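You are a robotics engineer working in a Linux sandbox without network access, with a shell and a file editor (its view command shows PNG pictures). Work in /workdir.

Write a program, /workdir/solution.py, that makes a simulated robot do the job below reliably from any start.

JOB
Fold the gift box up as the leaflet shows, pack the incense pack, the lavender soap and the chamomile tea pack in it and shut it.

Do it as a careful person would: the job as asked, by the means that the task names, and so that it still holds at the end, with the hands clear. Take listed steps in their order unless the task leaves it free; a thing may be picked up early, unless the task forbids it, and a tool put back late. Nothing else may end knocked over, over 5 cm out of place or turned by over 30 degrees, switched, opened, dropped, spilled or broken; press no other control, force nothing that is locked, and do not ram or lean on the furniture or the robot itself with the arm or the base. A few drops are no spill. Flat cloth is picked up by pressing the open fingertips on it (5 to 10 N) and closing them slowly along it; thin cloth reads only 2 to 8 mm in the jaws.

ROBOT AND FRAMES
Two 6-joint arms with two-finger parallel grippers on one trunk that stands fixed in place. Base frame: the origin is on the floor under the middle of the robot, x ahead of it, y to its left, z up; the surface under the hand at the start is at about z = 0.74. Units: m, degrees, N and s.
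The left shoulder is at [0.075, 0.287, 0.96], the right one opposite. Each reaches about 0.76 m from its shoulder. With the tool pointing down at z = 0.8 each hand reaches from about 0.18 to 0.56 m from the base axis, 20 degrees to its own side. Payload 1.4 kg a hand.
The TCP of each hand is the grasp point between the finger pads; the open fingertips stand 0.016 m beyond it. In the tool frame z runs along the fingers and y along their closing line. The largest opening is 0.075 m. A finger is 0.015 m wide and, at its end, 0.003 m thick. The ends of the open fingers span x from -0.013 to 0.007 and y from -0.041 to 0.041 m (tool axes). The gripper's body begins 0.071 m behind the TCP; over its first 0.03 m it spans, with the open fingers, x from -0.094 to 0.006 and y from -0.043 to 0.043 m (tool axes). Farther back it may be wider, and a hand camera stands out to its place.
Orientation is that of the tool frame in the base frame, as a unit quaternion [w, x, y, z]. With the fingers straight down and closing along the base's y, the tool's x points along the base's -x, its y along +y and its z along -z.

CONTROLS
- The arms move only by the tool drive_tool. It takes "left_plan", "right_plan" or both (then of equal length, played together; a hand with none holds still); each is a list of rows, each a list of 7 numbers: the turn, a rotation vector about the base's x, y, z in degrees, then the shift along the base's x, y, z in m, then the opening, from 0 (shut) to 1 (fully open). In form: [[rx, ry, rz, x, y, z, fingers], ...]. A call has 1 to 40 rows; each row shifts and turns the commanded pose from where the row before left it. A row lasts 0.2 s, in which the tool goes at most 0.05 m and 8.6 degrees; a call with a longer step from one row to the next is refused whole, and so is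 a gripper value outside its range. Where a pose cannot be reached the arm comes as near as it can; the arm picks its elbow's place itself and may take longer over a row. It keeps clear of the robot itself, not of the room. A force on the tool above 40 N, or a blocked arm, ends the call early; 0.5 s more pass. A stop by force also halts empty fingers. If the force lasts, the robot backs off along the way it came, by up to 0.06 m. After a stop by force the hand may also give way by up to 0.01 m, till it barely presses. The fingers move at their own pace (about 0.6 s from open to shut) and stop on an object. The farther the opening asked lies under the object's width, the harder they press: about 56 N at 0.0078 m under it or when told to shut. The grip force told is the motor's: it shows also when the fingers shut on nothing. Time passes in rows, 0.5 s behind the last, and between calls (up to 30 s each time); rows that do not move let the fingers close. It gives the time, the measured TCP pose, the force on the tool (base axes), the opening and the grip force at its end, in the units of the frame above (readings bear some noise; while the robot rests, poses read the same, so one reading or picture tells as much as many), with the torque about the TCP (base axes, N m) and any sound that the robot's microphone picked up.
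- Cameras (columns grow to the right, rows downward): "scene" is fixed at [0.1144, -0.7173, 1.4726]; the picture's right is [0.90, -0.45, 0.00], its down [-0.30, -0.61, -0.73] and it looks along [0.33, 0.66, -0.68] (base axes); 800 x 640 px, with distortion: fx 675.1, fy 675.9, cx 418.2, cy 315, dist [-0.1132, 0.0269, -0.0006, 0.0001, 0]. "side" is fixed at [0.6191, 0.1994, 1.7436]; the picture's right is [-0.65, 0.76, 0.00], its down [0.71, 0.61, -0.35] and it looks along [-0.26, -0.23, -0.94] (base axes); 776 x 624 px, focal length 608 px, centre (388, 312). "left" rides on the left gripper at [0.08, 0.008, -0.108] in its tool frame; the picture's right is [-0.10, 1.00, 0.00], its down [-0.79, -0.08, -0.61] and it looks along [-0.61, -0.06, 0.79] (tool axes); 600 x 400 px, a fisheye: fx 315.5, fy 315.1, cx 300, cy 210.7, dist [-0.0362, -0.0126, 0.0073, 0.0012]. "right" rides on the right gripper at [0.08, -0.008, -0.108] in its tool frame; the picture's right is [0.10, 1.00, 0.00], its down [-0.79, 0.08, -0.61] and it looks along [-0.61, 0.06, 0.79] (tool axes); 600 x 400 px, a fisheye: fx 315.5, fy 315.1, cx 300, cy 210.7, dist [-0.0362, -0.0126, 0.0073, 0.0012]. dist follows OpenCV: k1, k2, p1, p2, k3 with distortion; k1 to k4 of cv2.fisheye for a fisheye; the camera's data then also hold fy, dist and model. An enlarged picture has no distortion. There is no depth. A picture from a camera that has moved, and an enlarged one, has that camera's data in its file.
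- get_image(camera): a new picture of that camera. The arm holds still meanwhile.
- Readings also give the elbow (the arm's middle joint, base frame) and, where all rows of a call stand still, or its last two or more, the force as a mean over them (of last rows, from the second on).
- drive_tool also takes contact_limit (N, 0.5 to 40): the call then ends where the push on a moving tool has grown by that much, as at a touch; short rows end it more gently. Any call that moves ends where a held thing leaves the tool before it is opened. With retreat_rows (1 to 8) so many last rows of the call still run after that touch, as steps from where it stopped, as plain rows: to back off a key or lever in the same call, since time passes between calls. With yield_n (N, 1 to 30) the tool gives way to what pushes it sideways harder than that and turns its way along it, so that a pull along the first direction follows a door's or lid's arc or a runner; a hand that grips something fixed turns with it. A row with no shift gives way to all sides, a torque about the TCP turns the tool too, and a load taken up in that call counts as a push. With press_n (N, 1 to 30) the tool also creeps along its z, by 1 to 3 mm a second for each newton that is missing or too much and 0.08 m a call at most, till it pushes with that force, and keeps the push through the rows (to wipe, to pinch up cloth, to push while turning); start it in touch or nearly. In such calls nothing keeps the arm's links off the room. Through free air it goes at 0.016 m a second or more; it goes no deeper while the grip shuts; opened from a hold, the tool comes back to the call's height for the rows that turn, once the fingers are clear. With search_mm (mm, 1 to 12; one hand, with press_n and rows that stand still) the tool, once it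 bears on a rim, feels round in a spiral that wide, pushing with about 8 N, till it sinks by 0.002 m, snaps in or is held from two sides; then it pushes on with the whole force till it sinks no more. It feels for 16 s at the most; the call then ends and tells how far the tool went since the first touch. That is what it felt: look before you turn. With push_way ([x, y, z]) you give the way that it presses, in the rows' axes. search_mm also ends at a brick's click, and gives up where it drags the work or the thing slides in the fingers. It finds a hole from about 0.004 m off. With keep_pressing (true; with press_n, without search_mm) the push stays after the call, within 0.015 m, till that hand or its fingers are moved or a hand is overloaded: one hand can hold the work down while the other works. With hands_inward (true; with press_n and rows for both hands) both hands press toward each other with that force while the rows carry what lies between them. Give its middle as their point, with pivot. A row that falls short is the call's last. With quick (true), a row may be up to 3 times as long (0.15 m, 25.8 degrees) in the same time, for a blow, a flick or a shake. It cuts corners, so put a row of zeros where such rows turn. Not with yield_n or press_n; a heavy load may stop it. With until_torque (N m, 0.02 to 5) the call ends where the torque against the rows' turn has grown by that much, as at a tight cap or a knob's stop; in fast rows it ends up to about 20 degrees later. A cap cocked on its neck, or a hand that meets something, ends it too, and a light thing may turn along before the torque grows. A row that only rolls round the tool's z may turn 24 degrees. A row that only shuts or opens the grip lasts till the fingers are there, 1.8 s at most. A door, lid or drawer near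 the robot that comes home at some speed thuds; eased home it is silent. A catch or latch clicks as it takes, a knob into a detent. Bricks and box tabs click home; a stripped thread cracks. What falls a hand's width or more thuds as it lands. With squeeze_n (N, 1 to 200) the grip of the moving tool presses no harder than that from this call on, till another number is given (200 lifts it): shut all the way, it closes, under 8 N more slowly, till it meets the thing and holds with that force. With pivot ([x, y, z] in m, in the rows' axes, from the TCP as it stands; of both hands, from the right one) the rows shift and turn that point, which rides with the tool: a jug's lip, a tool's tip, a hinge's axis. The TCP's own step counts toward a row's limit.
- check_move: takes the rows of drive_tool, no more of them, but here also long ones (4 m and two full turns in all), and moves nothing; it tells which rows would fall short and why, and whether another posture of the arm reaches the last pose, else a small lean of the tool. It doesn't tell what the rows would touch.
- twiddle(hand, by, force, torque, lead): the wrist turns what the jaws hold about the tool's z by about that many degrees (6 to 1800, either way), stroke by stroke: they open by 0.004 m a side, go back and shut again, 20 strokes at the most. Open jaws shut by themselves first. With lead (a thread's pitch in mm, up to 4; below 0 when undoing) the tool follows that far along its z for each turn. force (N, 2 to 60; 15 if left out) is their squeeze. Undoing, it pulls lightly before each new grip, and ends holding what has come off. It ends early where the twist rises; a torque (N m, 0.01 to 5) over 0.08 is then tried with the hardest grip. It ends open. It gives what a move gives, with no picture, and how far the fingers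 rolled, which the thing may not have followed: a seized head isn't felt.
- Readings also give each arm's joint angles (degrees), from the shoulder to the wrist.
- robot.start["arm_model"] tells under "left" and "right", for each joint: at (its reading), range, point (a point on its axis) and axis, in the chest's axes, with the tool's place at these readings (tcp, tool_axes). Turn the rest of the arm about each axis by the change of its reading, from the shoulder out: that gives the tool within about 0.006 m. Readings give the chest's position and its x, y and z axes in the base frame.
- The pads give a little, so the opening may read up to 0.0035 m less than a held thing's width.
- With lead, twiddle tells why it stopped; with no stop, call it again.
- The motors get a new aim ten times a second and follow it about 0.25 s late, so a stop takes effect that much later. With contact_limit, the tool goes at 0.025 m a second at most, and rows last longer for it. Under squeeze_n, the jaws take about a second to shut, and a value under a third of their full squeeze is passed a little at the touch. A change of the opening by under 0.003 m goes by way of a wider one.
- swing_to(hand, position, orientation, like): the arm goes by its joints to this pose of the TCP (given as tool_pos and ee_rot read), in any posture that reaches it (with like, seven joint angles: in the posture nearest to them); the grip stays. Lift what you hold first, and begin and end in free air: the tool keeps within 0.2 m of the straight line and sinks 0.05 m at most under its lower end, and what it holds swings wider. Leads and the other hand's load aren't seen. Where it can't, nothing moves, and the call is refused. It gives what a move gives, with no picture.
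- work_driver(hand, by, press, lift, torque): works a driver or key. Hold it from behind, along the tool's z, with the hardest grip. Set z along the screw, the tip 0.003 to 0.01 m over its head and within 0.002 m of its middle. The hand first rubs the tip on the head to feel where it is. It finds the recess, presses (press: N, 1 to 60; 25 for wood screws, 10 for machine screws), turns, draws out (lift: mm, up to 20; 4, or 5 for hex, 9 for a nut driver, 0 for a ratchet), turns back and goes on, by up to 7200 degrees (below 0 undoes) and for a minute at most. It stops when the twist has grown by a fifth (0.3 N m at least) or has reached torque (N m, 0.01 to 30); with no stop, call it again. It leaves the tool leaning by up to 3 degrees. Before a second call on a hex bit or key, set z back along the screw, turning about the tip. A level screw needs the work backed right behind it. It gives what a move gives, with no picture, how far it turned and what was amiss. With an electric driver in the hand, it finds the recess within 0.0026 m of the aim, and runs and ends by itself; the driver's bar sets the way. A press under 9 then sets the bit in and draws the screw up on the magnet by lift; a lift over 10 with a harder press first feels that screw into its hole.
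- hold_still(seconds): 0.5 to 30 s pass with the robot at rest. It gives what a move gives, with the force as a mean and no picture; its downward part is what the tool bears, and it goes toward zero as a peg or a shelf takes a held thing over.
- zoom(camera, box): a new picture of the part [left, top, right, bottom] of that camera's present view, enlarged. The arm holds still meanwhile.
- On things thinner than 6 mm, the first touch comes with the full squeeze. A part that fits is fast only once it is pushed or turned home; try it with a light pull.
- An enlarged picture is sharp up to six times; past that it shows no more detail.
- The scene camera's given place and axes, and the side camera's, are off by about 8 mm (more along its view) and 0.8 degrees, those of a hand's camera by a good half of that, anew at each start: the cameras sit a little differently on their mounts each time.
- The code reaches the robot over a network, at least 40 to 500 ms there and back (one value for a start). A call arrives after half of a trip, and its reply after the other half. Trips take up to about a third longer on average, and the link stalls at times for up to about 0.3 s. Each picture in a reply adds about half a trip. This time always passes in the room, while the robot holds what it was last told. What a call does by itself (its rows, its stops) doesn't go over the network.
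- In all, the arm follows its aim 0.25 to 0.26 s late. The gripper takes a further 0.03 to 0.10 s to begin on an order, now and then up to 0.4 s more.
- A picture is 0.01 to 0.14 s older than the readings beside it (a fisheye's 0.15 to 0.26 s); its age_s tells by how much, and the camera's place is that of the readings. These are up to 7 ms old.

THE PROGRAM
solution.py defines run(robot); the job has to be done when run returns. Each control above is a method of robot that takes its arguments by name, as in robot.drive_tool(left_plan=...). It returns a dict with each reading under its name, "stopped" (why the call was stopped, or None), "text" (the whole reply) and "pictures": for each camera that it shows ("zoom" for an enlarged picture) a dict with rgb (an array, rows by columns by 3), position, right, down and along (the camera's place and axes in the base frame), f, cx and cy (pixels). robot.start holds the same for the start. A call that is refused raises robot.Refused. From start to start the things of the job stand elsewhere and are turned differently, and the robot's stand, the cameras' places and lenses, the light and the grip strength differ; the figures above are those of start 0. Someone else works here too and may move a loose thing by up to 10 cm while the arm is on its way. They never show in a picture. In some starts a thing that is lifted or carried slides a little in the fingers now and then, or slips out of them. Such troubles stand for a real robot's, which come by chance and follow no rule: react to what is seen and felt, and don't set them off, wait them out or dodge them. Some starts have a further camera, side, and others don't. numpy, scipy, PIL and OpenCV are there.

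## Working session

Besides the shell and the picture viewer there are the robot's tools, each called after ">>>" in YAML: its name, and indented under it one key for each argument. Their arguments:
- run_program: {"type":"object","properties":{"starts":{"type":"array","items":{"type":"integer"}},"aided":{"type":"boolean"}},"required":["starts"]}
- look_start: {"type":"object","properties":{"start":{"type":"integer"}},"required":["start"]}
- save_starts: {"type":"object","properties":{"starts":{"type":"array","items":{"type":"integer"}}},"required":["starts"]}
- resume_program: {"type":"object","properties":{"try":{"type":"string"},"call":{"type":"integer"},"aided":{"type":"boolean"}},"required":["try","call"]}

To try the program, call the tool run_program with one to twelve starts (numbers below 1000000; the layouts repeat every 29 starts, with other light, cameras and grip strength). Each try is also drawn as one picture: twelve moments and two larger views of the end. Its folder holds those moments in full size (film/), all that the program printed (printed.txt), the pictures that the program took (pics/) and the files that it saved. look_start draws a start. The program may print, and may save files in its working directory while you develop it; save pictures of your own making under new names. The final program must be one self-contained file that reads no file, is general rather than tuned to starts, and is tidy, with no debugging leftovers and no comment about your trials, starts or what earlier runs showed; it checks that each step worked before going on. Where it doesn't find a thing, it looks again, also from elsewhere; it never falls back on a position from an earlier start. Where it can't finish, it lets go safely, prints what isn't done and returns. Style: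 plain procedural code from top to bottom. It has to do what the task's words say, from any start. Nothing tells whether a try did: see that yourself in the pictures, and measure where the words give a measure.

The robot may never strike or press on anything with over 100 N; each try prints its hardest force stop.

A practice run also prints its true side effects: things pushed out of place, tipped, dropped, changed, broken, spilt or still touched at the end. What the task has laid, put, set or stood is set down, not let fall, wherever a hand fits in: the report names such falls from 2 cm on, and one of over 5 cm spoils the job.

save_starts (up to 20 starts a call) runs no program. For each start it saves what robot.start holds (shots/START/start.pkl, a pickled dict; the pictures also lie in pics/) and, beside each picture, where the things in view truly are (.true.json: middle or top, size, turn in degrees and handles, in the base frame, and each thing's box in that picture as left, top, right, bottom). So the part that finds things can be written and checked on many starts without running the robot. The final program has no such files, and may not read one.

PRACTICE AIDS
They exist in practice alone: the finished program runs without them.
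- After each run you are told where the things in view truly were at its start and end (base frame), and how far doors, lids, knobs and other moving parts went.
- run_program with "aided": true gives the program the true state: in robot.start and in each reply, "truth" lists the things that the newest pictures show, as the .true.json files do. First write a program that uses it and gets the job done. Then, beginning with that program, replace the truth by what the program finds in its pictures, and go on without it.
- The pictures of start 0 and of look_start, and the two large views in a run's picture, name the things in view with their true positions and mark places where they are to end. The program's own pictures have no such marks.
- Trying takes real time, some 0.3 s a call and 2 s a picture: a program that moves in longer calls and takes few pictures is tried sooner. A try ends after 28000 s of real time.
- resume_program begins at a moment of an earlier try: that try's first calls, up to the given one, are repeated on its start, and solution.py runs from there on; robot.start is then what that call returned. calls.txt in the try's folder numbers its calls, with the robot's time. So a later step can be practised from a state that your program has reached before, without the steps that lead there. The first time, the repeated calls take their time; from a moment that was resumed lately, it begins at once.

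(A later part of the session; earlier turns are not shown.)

```bash
cd /workdir && ls -la . src tools && cat src/dev.py src/kin.py src/arm.py mk.sh
```

```text
.:
total 56
drwxr-xr-x  9 agent agent 4096 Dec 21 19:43 .
drwxr-xr-x 22 root  root  4096 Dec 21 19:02 ..
-rwxr-xr-x  1 agent agent   73 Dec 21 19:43 mk.sh
drwxr-xr-x  2 agent agent 4096 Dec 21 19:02 pics
drwxr-xr-x 28 agent agent 4096 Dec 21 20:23 runs
drwxr-xr-x 42 agent agent 4096 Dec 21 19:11 shots
-rw-r--r--  1 agent agent 8857 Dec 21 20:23 solution.py
drwxr-xr-x  2 agent agent 4096 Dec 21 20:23 src
drwxr-xr-x  3 agent agent 4096 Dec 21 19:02 start0
drwxr-xr-x  2 agent agent 4096 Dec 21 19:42 tools
drwxr-xr-x  2 agent agent 4096 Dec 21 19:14 v

src:
total 44
drwxr-xr-x 2 agent agent 4096 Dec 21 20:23 .
drwxr-xr-x 9 agent agent 4096 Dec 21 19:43 ..
-rw-r--r-- 1 agent agent 1641 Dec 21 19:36 arm.py
-rw-r--r-- 1 agent agent 4394 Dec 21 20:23 dev.py
-rw-r--r-- 1 agent agent 2407 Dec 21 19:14 e1.py
-rw-r--r-- 1 agent agent  992 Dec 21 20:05 e2.py
-rw-r--r-- 1 agent agent 1339 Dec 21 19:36 e3.py
-rw-r--r-- 1 agent agent  849 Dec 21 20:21 e4.py
-rw-r--r-- 1 agent agent 1183 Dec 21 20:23 e5.py
-rw-r--r-- 1 agent agent 1639 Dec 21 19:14 kin.py

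tools:
total 44
drwxr-xr-x 2 agent agent 4096 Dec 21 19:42 .
drwxr-xr-x 9 agent agent 4096 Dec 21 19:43 ..
-rw-r--r-- 1 agent agent 1754 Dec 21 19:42 col.py
-rw-r--r-- 1 agent agent 2114 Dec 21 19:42 dry.py
-rw-r--r-- 1 agent agent 2090 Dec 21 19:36 geo.py
-rw-r--r-- 1 agent agent 1222 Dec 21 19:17 grip.py
-rw-r--r-- 1 agent agent  432 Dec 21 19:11 lay.py
-rw-r--r-- 1 agent agent  859 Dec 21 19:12 mont.py
-rw-r--r-- 1 agent agent  791 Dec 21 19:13 rect17.py
-rw-r--r-- 1 agent agent 1023 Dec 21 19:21 top.py
-rwxr-xr-x 1 agent agent  216 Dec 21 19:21 v.sh
import pickle
CMD={}; NOW={}; GR={'left':1.,'right':1.}; ST={}
np.set_printoptions(suppress=True,precision=1,linewidth=200)
def pose(r,h):
    w,x,y,z=r[h+'_ee_rot']; return np.array(r[h+'_tool_pos']),Rot.from_quat([x,y,z,w]).as_matrix()
SH={'left side':'LS','right side':'RS','left front ear':'LF','right front ear':'RF','left back ear':'LB','right back ear':'RB','front wall':'FW','wall top':'WT','inner wall':'IW','back wall':'BW','lid':'LID','left lid wing':'LW','right lid wing':'RW','lid flap':'FL'}
def truth(r):
    T={t['name']:t for t in r.get('truth',[])}
    s=''
    if 'gift box' in T and 'yaw' in T['gift box']:
        b=T['gift box']; ST['box']=b; s=f"box {b['centre']} y{b['yaw']} t{b['tilt']} "
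    return s+' '.join(f"{v}{T['gift box '+k]['now']:.1f}" for k,v in SH.items() if 'gift box '+k in T and abs(T['gift box '+k]['now'])>.6)
def setbox(r):
    T={t['name']:t for t in r['truth']}; b=T['gift box']
    ST['o']=np.array(b['centre'][:2]+[.74]); ST['B']=rotv([0,0,b['yaw']])
def W(p): return ST['o']+ST['B']@(np.array(p,float)/1000)
def ori(yaw,pitch=0,roll=0):
    """box frame. yaw: direction of tool +x (camera side); pitch>0: fingers point toward tool +x; roll>0: fingers point toward tool +y"""
    return ST['B']@rotv([0,0,yaw])@np.diag([1.,-1,-1])@rotv([0,pitch,0])@rotv([-roll,0,0])
def tip(p,R,f=0,g=0,x=0):
    """TCP pose that puts the pad's end of finger f (-1,0,1) at box point p (mm)"""
    return W(p)-R@np.array([x/1000,f*g*.0375,.016]),R,g
def rows_for(h,wps,v,w):
    p0,R0=CMD[h]; g0=GR[h]; rows=[]
    for wp in wps:
        if isinstance(wp,int): rows+=[[0]*6+[g0]]*wp; continue
        p,R,g=wp
        d=np.array(p)-p0; rv=rotvec_of(R@R0.T)
        n=int(max(1,np.ceil(np.linalg.norm(d)/v-1e-6),np.ceil(np.linalg.norm(rv)/w-1e-6)))
        rows+=[list(rv/n)+list(d/n)+[g0+(g-g0)*(i+1)/n if ST.get('ramp',1) and g>0 else g] for i in range(n)]
        p0,R0,g0=np.array(p),R,g
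    CMD[h]=(p0,R0); GR[h]=g0
    return rows
def go(left=None,right=None,v=.03,w=7,tag=None,**kw):
    robot=ST['robot']; plans={}
    for h,wps in(('left',left),('right',right)):
        if wps is not None: plans[h]=rows_for(h,wps if isinstance(wps,list) else [wps],v,w)
    n=max(map(len,plans.values()))
    for h in plans: plans[h]+=[[0]*6+[GR[h]]]*(n-len(plans[h]))
    for i in range(0,n,40):
        r=robot.drive_tool(**{h+'_plan':[[float(x) for x in row[:6]]+[float(np.clip(row[6],0,1))] for row in plans[h][i:i+40]] for h in plans},**kw)
        short=[l for l in r['text'].split('\n') if 'reach' in l]
        if r['stopped'] or short:
            print('STOPPED',r['stopped'],[l[:5]+l[l.find('('):] for l in short])
            for h in plans:
                if r['stopped'] or any(l.startswith(h) for l in short): CMD[h]=pose(r,h)
            break
        for l in r['text'].split('\n'):
            if not l.startswith(('time_s','left_','right_','chest','left joints','right joints')): print('  >>',l)
    ST['r']=r
    if tag is not None:
        s=f"{tag:8s}"
        for h in plans:
            pp,RR=pose(r,h); s+=f" {h[0]} e{ST['B'].T@(pp-CMD[h][0])*1000} a{np.linalg.norm(rotvec_of(RR@CMD[h][1].T)):.0f} F{ST['B'].T@np.array(r[h+'_force'])} T{ST['B'].T@np.array(r[h+'_ft_torque'])*100} w{r[h+'_grip_width']*1000:.1f} g{r[h+'_gripper_force']:.0f} z{[round(float((pp+RR@[0,k*r[h+'_grip_width']/2,.016])[2]-.74)*1000,1) for k in(1,-1)]}"
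        print(s,'|',truth(r),r.get('sound',''))
    return r
def look(cam,p,half=.15):
    c=ST['cams'][cam]; d=W(p)-c['position']; z=d@c['along']
    u=c['f']*(d@c['right'])/z+c['cx']; v=c['f']*(d@c['down'])/z+c['cy']; k=c['f']*half/z
    H,Wd=c['rgb'].shape[:2]
    return ST['robot'].zoom(camera=cam,box=[int(max(0,u-k)),int(max(0,v-.8*k)),int(min(Wd,u+k)),int(min(H,v+.8*k))])
def init(robot):
    s=robot.start; ST['robot']=robot; ST['cams']=s['pictures']; ST['r']=s
    for h in('left','right'): CMD[h]=pose(s,h); GR[h]=min(1,s[h+'_grip_width']/.075)
    if 'pictures' not in s or 'scene' not in s['pictures']:
        ST['cams']={}
        for c in('scene','side'):
            try: ST['cams'].update(robot.get_image(camera=c)['pictures'])
            except robot.Refused: pass
    setbox(s)
def sync(h,dz=.04):
    r=go(**{h:[(CMD[h][0]+[0,0,dz],CMD[h][1],GR[h]),3]}); CMD[h]=pose(r,h); setbox(r)
def ang(name):
    return {t['name']:t for t in ST['r']['truth']}.get('gift box '+name,{}).get('now',np.nan)
import numpy as np
from scipy.spatial.transform import Rotation as Rot

def rotv(v):
    return Rot.from_rotvec(np.radians(v)).as_matrix()

def rotvec_of(R):
    return np.degrees(Rot.from_matrix(R).as_rotvec())

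def axis_rot(a, deg):
    t = np.radians(deg)
    K = np.array([[0, -a[2], a[1]], [a[2], 0, -a[0]], [-a[1], a[0], 0]])
    return np.eye(3) + np.sin(t) * K + (1 - np.cos(t)) * K @ K

JI = [0, 1, 3, 4, 5, 6]
def fk(m, q, chest=np.array([0, 0, .96])):
    """q: six joint angles. Returns tcp, R, joint points, joint axes."""
    R = np.eye(3); t = np.zeros(3); pts = []; axs = []
    for k, j in enumerate(JI):
        a = np.array(m['axis'][j], float); a /= np.linalg.norm(a); p = np.array(m['point'][j])
        pts.append(R @ p + t + chest); axs.append(R @ a)
        Rj = axis_rot(a, q[k] - m['at'][j])
        t = t + R @ (p - Rj @ p); R = R @ Rj
    return R @ np.array(m['tcp']) + t + chest, R @ np.array(m['tool_axes']).T, np.array(pts), np.array(axs)

def jac(p, pts, axs):
    return np.vstack([np.cross(axs, p - pts).T, axs.T])

def ik(m, p, R, q0=None, iters=40):
    lo, hi = np.array([m['range'][j] for j in JI]).T
    q = np.array([m['at'][j] for j in JI] if q0 is None else q0, float)
    for _ in range(iters):
        pp, RR, pts, axs = fk(m, q)
        e = np.r_[p - pp, 0.2 * Rot.from_matrix(R @ RR.T).as_rotvec()]
        if np.linalg.norm(e) < 1e-5: break
        J = jac(pp, pts, axs); J[3:] *= 0.2
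        dq = np.degrees(np.linalg.solve(J.T @ J + 1e-4 * np.eye(6), J.T @ e))
        q = np.clip(q + dq * min(1, 25 / np.abs(dq).max()), lo, hi)
    return q, np.linalg.norm(e), np.minimum(q - lo, hi - q)
import numpy as np
from scipy.spatial.transform import Rotation as Rot
def Rz(a): c,s=np.cos(a),np.sin(a); return np.array([[c,-s,0],[s,c,0],[0,0,1.]])
def Ry(a): c,s=np.cos(a),np.sin(a); return np.array([[c,0,s],[0,1.,0],[-s,0,c]])
def Rx(a): c,s=np.cos(a),np.sin(a); return np.array([[1.,0,0],[0,c,-s],[0,s,c]])
SG={'left':1,'right':-1}
LO=np.array([-148,-88,2,-88,2,-118.]);HI=np.array([173,118,175,88,178,118.])
DOWN=np.diag([-1.,1,-1])
def frames(h,q):
    """link frames (origin,R); at q=[0,0,90,90,90,0] all R=I (tool: DOWN)"""
    s=SG[h]; a=np.radians(np.array(q)-[0,0,90,90,90,0])
    R1=Rz(-s*a[0]); p1=np.array([.06,.3*s,.96])
    R2=R1@Ry(a[1]); p2=p1+R1@[.02,0,0]
    R3=R2@Ry(a[2]); p3=p2+R2@[0,0,.264]
    R4=R3@Ry(a[3]); p4=p3+R3@[.245,0,.06]
    R5=R4@Rx(s*a[4]); p5=p4+R4@[0,0,-.074]
    R6=R5@Rz(s*a[5]); p6=p5+R6@[-.044,0,-.1663]
    return [(p1,R1),(p2,R2),(p3,R3),(p4,R4),(p5,R5),(p6,R6@DOWN)]
def aik(h,p,R):
    s=SG[h]; w=p-R@np.array([.044,0,.1663])
    d=w-[.06,.3*s,.96]; a0=np.arctan2(d[1],d[0]); R1=Rz(a0)
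    z=R1.T@R[:,2]
    pit=np.arctan2(-z[0],-z[2]); a4=np.arcsin(np.clip(z[1],-1,1))
    e=R1.T@d-[.02,0,0]-Ry(pit)@[0,0,-.074]
    l1,l2=.264,np.hypot(.245,.06); r=np.hypot(e[0],e[2])
    c=(r*r-l1*l1-l2*l2)/(2*l1*l2); out=max(0,r-(l1+l2))
    b=np.arccos(np.clip(c,-1,1))
    a1=np.arctan2(e[0],e[2])-np.arctan2(l2*np.sin(b),l1+l2*np.cos(b))
    a2=b-np.arctan2(.245,.06)
    a3=pit-a1-a2
    M=(R1@Ry(pit)@Rx(a4)).T@R@DOWN
    a5=np.arctan2(M[1,0],M[0,0])
    q=np.degrees([-s*a0,a1,a2,a3,s*a4,s*a5])+[0,0,90,90,90,0]
    marg=min((q-LO).min(),(HI-q).min(),np.degrees(b)-12)
    return q,marg-out*1000
#!/bin/bash
cat src/kin.py src/arm.py src/dev.py src/$1.py > solution.py
```

```bash
cd /workdir && cat src/e4.py src/e5.py src/e2.py tools/dry.py tools/geo.py tools/col.py tools/v.sh tools/mont.py; ls start0/pics shots/8 shots/8/pics; ls runs
```

```text
def trial(w1,w2,wr):
    robot=ST['robot']; setbox(ST['r']); print('--',w1,w2,wr)
    R=ori(270,0,-1.5); xi=-62
    go(right=[tip([xi,-20,30],R,-1,1),tip([xi,-20,12],R,-1,1),2])
    go(right=[tip([xi,-20,-29],R,-1,1),2],v=.008,tag='down')
    go(right=[tip([xi-(75-w1)*.7,-20,-29],R,-1,w1/75)],v=.0007,tag='close')
    R=ori(270,0,25)
    go(right=[tip([xi-(75-w2)*.7,-20,-29],R,-1,w2/75)],v=.01,w=wr,tag='roll')
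    r=go(right=[tip([xi-(75-w2)*.7,-20,-8],R,-1,1),3],tag='open')
    go(right=[tip([xi,-20,50],ori(270,0,10),-1,1),tip([xi,-20,50],ori(270),-1,1)])
    return [t['now'] for t in r['truth'] if t['name']=='gift box left side'][0]>6
def run(robot):
    init(robot)
    go(left=[tip([-150,350,200],ori(180),g=1)],right=[tip([-150,-120,130],ori(200),g=1)])
    for a in((64,52,2),(64,48,2),(64,52,6),(60,50,4)):
        if trial(*a): break
X=-115
def at(a,r,g,dz=0):
    R=ori(180,0,90-a); c,s=np.cos(np.radians(a)),np.sin(np.radians(a))
    return W([X,-78.3-r*c,1.4+r*s+dz]),R,g
def run(robot):
    init(robot); sync('right',.06)
    R=ori(180,0,45); g=.5
    go(right=[tip([X,-160,60],ori(180),-1,g),tip([X,-155,20],R,-1,g),tip([X,-150,4],R,-1,g),1],squeeze_n=200,tag='pre')
    robot.zoom(camera='right',box=[170,100,420,260])
    go(right=[tip([X,-124,3],R,-1,g),1],v=.005,tag='under')
    robot.zoom(camera='right',box=[170,100,420,260])
    go(right=[at(45,62,.3),at(45,62,0),4],v=.005,tag='pinch')
    robot.zoom(camera='right',box=[170,100,420,260])
    go(right=[at(60,62,0,-6),at(75,62,0,-8),at(90,62,0,-8),1],tag='to90')
    go(right=[at(80,62,.5,0),3],tag='open')
    setbox(ST['r'])
    go(right=[at(ang('left front ear'),45,.5),2],tag='deep')
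    for a,dwell in((90,0),(90,25),(110,0),(110,25),(125,0)):
        setbox(ST['r']); a0=ang('left front ear')
        go(right=[at(a0,45,.5),at(a0,45,0),3])
        go(right=[at(a,45,0,-8),2],tag=f'to{a}')
        if dwell: robot.hold_still(seconds=dwell)
        go(right=[at(a-15,45,.5),3],tag=f'open{dwell}')
    r=robot.hold_still(seconds=30); print(truth(r))
def arc(a,r,off=0):
    c,s=np.cos(np.radians(a)),np.sin(np.radians(a))
    return [-85.6-r*c-off*s,-40,1+r*s-off*c]
def run(robot):
    init(robot)
    Rl=ori(160,-20,-30)
    go(left=[tip([50,70,100],Rl),tip([50,70,15],Rl),tip([50,70,0],Rl),2],right=[tip([-150,-120,130],ori(200),g=1)],tag='hold')
    go(left=[8],press_n=20,push_way=[0,0,-1],keep_pressing=True,tag='press')
    Rr=ori(270,0,-10)
    f=1
    go(right=[tip([-150,-40,60],Rr,f,1),tip([-146,-40,10],Rr,f,1),tip([-140,-40,4],Rr,f,1),2],tag='above')
    for x,z in((-135,-3),(-122,-3),(-110,-3)):
        go(right=[tip([x,-40,z],Rr,f,1),1],v=.005,tag=f'in{x}')
    robot.zoom(camera='right',box=[280,130,400,220])
    for a in(10,20,30,40,50,60,75):
        r=go(right=[tip(arc(a,24,-8),Rr,f,1),1],v=.005,tag=f'arc{a}')
        if a in(20,50): robot.zoom(camera='right',box=[280,130,400,220])
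    print(r['text'])
    go(right=[tip([-150,-40,25],Rr,f,1),1],v=.01,tag=f'back')
    r=robot.hold_still(seconds=20); print(truth(r))
import sys,pickle,json,glob,io,contextlib
sys.path.insert(0,'/workdir/tools')
from col import *
s=int(sys.argv[1]); d=pickle.load(open(f'/workdir/shots/{s}/start.pkl','rb'))
d['truth']=json.load(open(f'/workdir/shots/{s}/pics/000_scene.true.json'))['things']
if len(sys.argv)>2:
    b=d['truth'][0]; b['centre']=[float(sys.argv[2]),float(sys.argv[3]),.741]; b['yaw']=float(sys.argv[4])
out=sys.stdout
class Fake:
    class Refused(Exception): pass
    start=d; n=0
    def __init__(s):
        s.P={h:[np.array(d[h+'_tool_pos']),Rot.from_quat(np.array(d[h+'_ee_rot'])[[1,2,3,0]]).as_matrix(),1.] for h in SG}
    def reply(s):
        r=dict(d); r['text']=''
        for h,(p,R,g) in s.P.items():
            r[h+'_tool_pos']=list(p); r[h+'_ee_rot']=list(Rot.from_matrix(R).as_quat()[[3,0,1,2]]); r[h+'_grip_width']=g*.075
        return r
    def drive_tool(s,**kw):
        s.n+=1; n=len(kw.get('left_plan',kw.get('right_plan'))); wa=(1,);wp=(1,);wj=(999,)
        for i in range(n):
            A={}
            for h in SG:
                P=s.P[h]
                if h+'_plan' in kw:
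                    r=kw[h+'_plan'][i]; P[0]=P[0]+r[3:6]; P[1]=Rot.from_rotvec(np.radians(r[:3])).as_matrix()@P[1]; P[2]=r[6]
                p=P[0].copy(); low=min((p+P[1]@[x,y*P[2],.016])[2] for x in(.0065,-.0055) for y in(.0375,-.0375)); p[2]+=max(0,.74-low)
                q,m=aik(h,p,P[1]); wj=min(wj,(round(m),h,i,q.round().tolist())); A[h]=placed(h,q,P[2]*.075,2)
                wp=min(wp,dist(A[h],PLATE)+(h,i))
            wa=min(wa,dist(A['left'],A['right'])+(i,))
        msg=''
        if wj[0]<6: msg+=f' joints {wj}'
        if wa[0]<.018: msg+=f' arms {wa[0]*1000:.0f} {wa[1:]}'
        if wp[0]<.012: msg+=f' plate {wp[0]*1000:.0f} {wp[1:]}'
        if msg: print('call',s.n,buf.getvalue().strip().split('\n')[-1][:8],'+1:',msg,file=out)
        return s.reply()
    def __getattr__(s,k):
        def f(**kw):
            s.n+=1; return s.reply()
        return f
ns={}; exec(open('/workdir/solution.py').read(),ns); buf=io.StringIO()
with contextlib.redirect_stdout(buf): ns['run'](Fake())
print('dry ok')
import numpy as np,cv2,sys
sys.path.insert(0,'/workdir/src')
from arm import *
from scipy.spatial import ConvexHull
def box(x,y,z): return np.array([[a,b,c] for a in x for b in y for c in z],float)/1000
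def cyl(axis,c,r,l,n=12):
    t=np.arange(n)*2*np.pi/n; o=[i for i in range(3) if i!=axis]; P=[]
    for e in l:
        Q=np.zeros((n,3)); Q[:,axis]=e; Q[:,o[0]]=c[0]+r*np.cos(t); Q[:,o[1]]=c[1]+r*np.sin(t); P.append(Q)
    return np.vstack(P)/1000
LINK=[[],
 [box([-30,30],[-35,35],[0,230]),cyl(1,(0,0),35,(-40,40))],
 [cyl(1,(0,0),38,(-45,45)),np.vstack([box([-25,25],[-45,45],[0]),box([10,60],[-45,45],[30,88])]),box([40,245],[-32,32],[35,85]),cyl(1,(245,60),30,(-32,32))],
 [cyl(1,(0,0),30,(-40,40)),box([20,45],[-30,30],[-74,0]),cyl(0,(0,-74),30,(35,92))],
 [cyl(2,(0,0),29,(-36,25))],
 [cyl(2,(-44,0),28,(-135,-88)),box([-94,6],[-43,43],[-90,-68]),box([-20,72],[-12,12],[-130,-118]),box([66,96],[-22,22],[-136,-106])]]
def finger(s,w):
    y=lambda t: [s*w*500,s*(w*500+t)]
    A=np.vstack([box([6.5,-5.5],y(2.4),[16]),box([6.5,-34],y(6.5),[-11])])
    B=np.vstack([box([6.5,-34],y(6.5),[-11]),box([6.5,-58],y(15),[-33])])
    C=np.vstack([box([6.5,-58],y(15),[-33]),box([6.5,-98],y(22),[-45]),box([6.5,-98],y(24),[-62])])
    Dd=box([6.5,-47],y(24),[-62,-76])
    return [A,B,C,Dd]
def arm_parts(h,q,w):
    F=frames(h,q); out=[]
    for i,((p,R),L) in enumerate(zip(F,LINK)):
        for P in L+(finger(1,w)+finger(-1,w) if i==5 else []): out.append((i,p+P@R.T))
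    return out
def proj(c,P):
    d=P-c['position']; x=d@c['right'];y=d@c['down'];z=d@c['along']
    if c.get('model')=='fisheye':
        r=np.hypot(x,y)+1e-9; t=np.arctan2(r,z); k=c['dist']; td=t*(1+k[0]*t**2+k[1]*t**4+k[2]*t**6+k[3]*t**8)
        return np.stack([c['f']*td*x/r+c['cx'],c['fy']*td*y/r+c['cy']],-1)
    z=np.maximum(z,1e-3);x=x/z;y=y/z
    if c.get('model')=='radial':
        k1,k2,p1,p2,k3=c['dist']; r2=np.minimum(x*x+y*y,1.2); k=1+k1*r2+k2*r2*r2+k3*r2**3
        x,y=x*k+2*p1*x*y+p2*(r2+2*x*x),y*k+p1*(r2+2*y*y)+2*p2*x*y
    return np.stack([c['f']*x+c['cx'],c.get('fy',c['f'])*y+c['cy']],-1)
import numpy as np,sys
sys.path.insert(0,'/workdir/tools')
from geo import *
class Part:
    def __init__(s,P,name,step=.012):
        H=ConvexHull(P); eq=np.unique(H.equations.round(5),axis=0); s.eq=eq; s.name=name; s.V=P[H.vertices]
        E=set()
        for i,t in enumerate(H.simplices):
            for k in range(3):
                if np.abs(H.equations[i]-H.equations[H.neighbors[i,k]]).max()>1e-4: E.add(tuple(sorted((t[(k+1)%3],t[(k+2)%3]))))
        pts=[s.V]
        for a,b in E:
            n=int(np.linalg.norm(P[a]-P[b])/step)
            if n: pts.append(P[a]+np.arange(1,n+1)[:,None]/(n+1)*(P[b]-P[a]))
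        s.P=np.vstack(pts); s.c=s.V.mean(0); s.r=np.linalg.norm(s.V-s.c,axis=1).max()
LN=['','up','fore','wr','roll','hand','f+','f-']
PARTS=[[Part(P,f'{LN[i]}{j}') for j,P in enumerate(L)] for i,L in enumerate(LINK+[finger(1,0),finger(-1,0)])]
def placed(h,q,w,first=1):
    F=frames(h,q); p,R=F[-1]; F=F+[(p+R[:,1]*w/2,R),(p-R[:,1]*w/2,R)]
    return [(a,p,R) for (p,R),L in list(zip(F,PARTS))[first:] for a in L]
def pd(A,B):
    def one(A,B):
        a,p,R=A;b,q,S=B
        P=(a.P@R.T+p-q)@S
        return (P@b.eq[:,:3].T+b.eq[:,3]).max(1).min()
    return min(one(A,B),one(B,A))
def dist(LA,LB,cap=.06):
    best=(cap,'','')
    ca=np.array([p+R@a.c for a,p,R in LA]);cb=np.array([p+R@a.c for a,p,R in LB])
    lb=np.linalg.norm(ca[:,None]-cb[None],axis=2)-np.array([a.r for a,_,_ in LA])[:,None]-np.array([a.r for a,_,_ in LB])[None]
    for k in np.argsort(lb.ravel()):
        a,b=divmod(k,len(LB))
        if lb[a,b]>best[0]: break
        d=pd(LA[a],LB[b])
        if d<best[0]: best=(d,LA[a][0].name,LB[b][0].name)
    return best
PLATE=[(Part(box([-150,155],[-400,400],[740,875]),'plate',.03),np.zeros(3),np.eye(3))]
#!/bin/bash
# tools/v.sh COLS W [sed-range]: montage of the newest run's pictures -> v/a.jpg
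d=$(ls -d runs/* | tail -1)
python3 tools/mont.py v/a.jpg $1 $2 $(ls $d/pics/*.png | grep -v /000_ | sed -n "${3:-1,\$}p")
import cv2,sys,numpy as np
def mont(files,out,cols,w=None,labels=None):
    ims=[]
    for i,f in enumerate(files):
        im=cv2.imread(f) if isinstance(f,str) else f
        if w: im=cv2.resize(im,(w,int(im.shape[0]*w/im.shape[1])),interpolation=cv2.INTER_AREA)
        im=im.copy()
        if labels: cv2.putText(im,str(labels[i]),(4,18),0,0.55,(0,255,255),2)
        ims.append(im)
    H=max(i.shape[0] for i in ims);W=max(i.shape[1] for i in ims)
    rows=(len(ims)+cols-1)//cols
    o=np.zeros((rows*H,cols*W,3),np.uint8)
    for k,i in enumerate(ims):
        o[k//cols*H:k//cols*H+i.shape[0],k%cols*W:k%cols*W+i.shape[1]]=i
    cv2.imwrite(out,o)
if __name__=='__main__':
    out=sys.argv[1];cols=int(sys.argv[2]);w=int(sys.argv[3]);fs=sys.argv[4:]
    mont(fs,out,cols,w,[f.split('/')[-1][:-4] if 'shots' not in f else f.split('/')[1] for f in fs])
shots/8:
pics
start.pkl

shots/8/pics:
000_left.json
000_left.png
000_left.true.json
000_right.json
000_right.png
000_right.true.json
000_scene.json
000_scene.png
000_scene.true.json
000_side.json
000_side.png
000_side.true.json

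start0/pics:
000_left.json
000_left.png
000_right.json
000_right.png
000_scene.json
000_scene.png
000_side.json
000_side.png
002_start0
004_start17
005_start6
006_start5
007_start5
008_start8
009_start8
010_start8
011_start8
012_start8
013_start8
014_start8
015_start8
016_start5
017_start5
018_start5
019_start8
020_start5
021_start5
022_start5
023_start5
024_start5
025_start8
026_start8
027_start8
028_start8
```

View /workdir/start0/pics/000_scene.png

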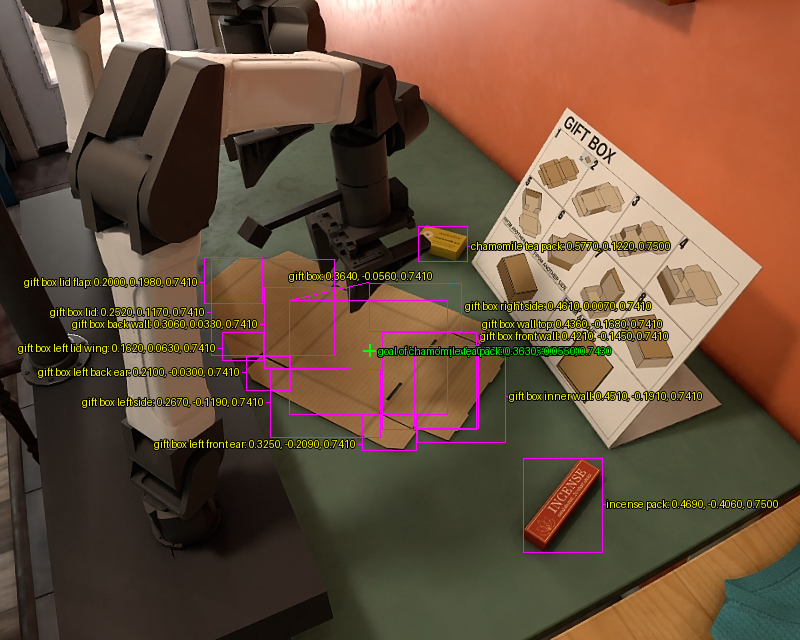

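```bash
cd /workdir && ls runs/025_start8/pics runs/028_start8/pics | head -40; cat shots/5/pics/000_right.json; echo; head -c 2500 shots/5/pics/000_scene.true.json; python3 tools/mont.py v/a.jpg 3 600 shots/{5,8,0,3,11,13}/pics/000_right.png
```

```text
runs/025_start8/pics:
000_left.json
000_left.png
000_right.json
000_right.png
000_scene.json
000_scene.png
000_side.json
000_side.png
004_zoom.json
004_zoom.png
006_zoom.json
006_zoom.png
009_zoom.json
009_zoom.png
019_zoom.json
019_zoom.png

runs/028_start8/pics:
024_scene.json
024_scene.png
025_side.json
025_side.png
029_zoom.json
029_zoom.png
031_zoom.json
031_zoom.png
034_zoom.json
034_zoom.png
{"position": [0.2781, -0.1753, 1.0598], "right": [-0.0981, 0.9952, 0.0014], "down": [0.7898, 0.077, 0.6086], "along": [0.6055, 0.0609, -0.7935], "f": 315.5, "cx": 300.0, "cy": 210.7, "fy": 315.1, "dist": [-0.0362, -0.0126, 0.0073, 0.0012], "model": "fisheye", "age_s": 0.238}
{"time_s": 0.0, "things": [{"name": "gift box", "centre": [0.361, -0.039, 0.741], "size": [0.183, 0.163, 0.003], "yaw": 6.0, "tilt": 0, "foot_top_z": [0.74, 0.743], "box": [334, 242, 483, 353]}, {"name": "incense pack", "centre": [0.547, -0.284, 0.75], "size": [0.13, 0.03, 0.02], "yaw": -116.0, "tilt": 0, "foot_top_z": [0.74, 0.76], "box": [235, 208, 262, 268]}, {"name": "gift box inside", "top": [0.361, -0.037, 0.743], "size": [0.156, 0.126], "yaw": 6.0}, {"name": "lavender soap", "centre": [0.608, 0.24, 0.75], "size": [0.075, 0.046, 0.02], "yaw": -173.0, "tilt": 0, "foot_top_z": [0.74, 0.76], "box": [308, 472, 375, 534]}, {"name": "chamomile tea pack", "centre": [0.499, 0.307, 0.75], "size": [0.08, 0.05, 0.021], "yaw": -33.0, "tilt": 0, "foot_top_z": [0.74, 0.761], "box": [408, 484, 472, 530]}, {"name": "gift box wall top", "centre": [0.374, -0.172, 0.741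], "moves": "turns", "axis": [-1.0, -0.1, 0.0], "pivot": [0.374, -0.168, 0.741], "now": -0.0, "shut_open": [90.0, 0.0], "box": [320, 225, 407, 268]}, {"name": "gift box front wall", "centre": [0.371, -0.144, 0.741], "moves": "turns", "axis": [-1.0, -0.1, 0.0], "pivot": [0.369, -0.12, 0.741], "now": -0.0, "shut_open": [90.0, 0.0], "box": [319, 226, 425, 287]}, {"name": "gift box inner wall", "centre": [0.377, -0.198, 0.741], "handles": [[0.378, -0.214, 0.741]], "moves": "turns", "axis": [-1.0, -0.1, 0.0], "pivot": [0.374, -0.175, 0.741], "now": 0.0, "shut_open": [90.0, 0.0], "box": [308, 210, 406, 267]}, {"name": "gift box left front ear", "centre": [0.257, -0.157, 0.741], "handles": [[0.269, -0.179, 0.741]], "moves": "turns", "axis": [-1.0, -0.1, 0.0], "pivot": [0.253, -0.128, 0.741], "now": -0.0, "shut_open": [90.0, 0.0], "box": [408, 215, 447, 242]}, {"name": "gift box right front ear", "centre": [0.487, -0.135, 0.741], "handles": [[0.485, -0.158, 0.741]], "moves": "turns", "axis": [-1.0, -0.1, 0.0], "pivot": [0.484, -0.105, 0.741], "now": -0.0, "shut_open": [90.0, 0.0], "box": [299, 267, 334, 300]}, {"name": "gift box left side", "centre": [0.246, -0.051, 0.741], "moves": "turns", "axis": [-0.1, 1.0, 0.0], "pivot": [0.27, -0.048, 0.741], "now": 0.0, "shut_open": [90.0, 0.0], "box": [426, 232, 505, 300]}, {"name": "gift box right side", "centre": [0.476, -0.028, 0.741], "moves": "turns", "axis": [0.1, -1.0, 0.0], "pivot": [0.452, -0.03, 0.741], "now": 0.0, "shut_open": [90.0, 0.0], "box": [309, 288, 387, 367]}, {"name": "gift box back wall", "centre": [0.35, 0.066, 0.741], "moves": "turns", "axis": [1.
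```

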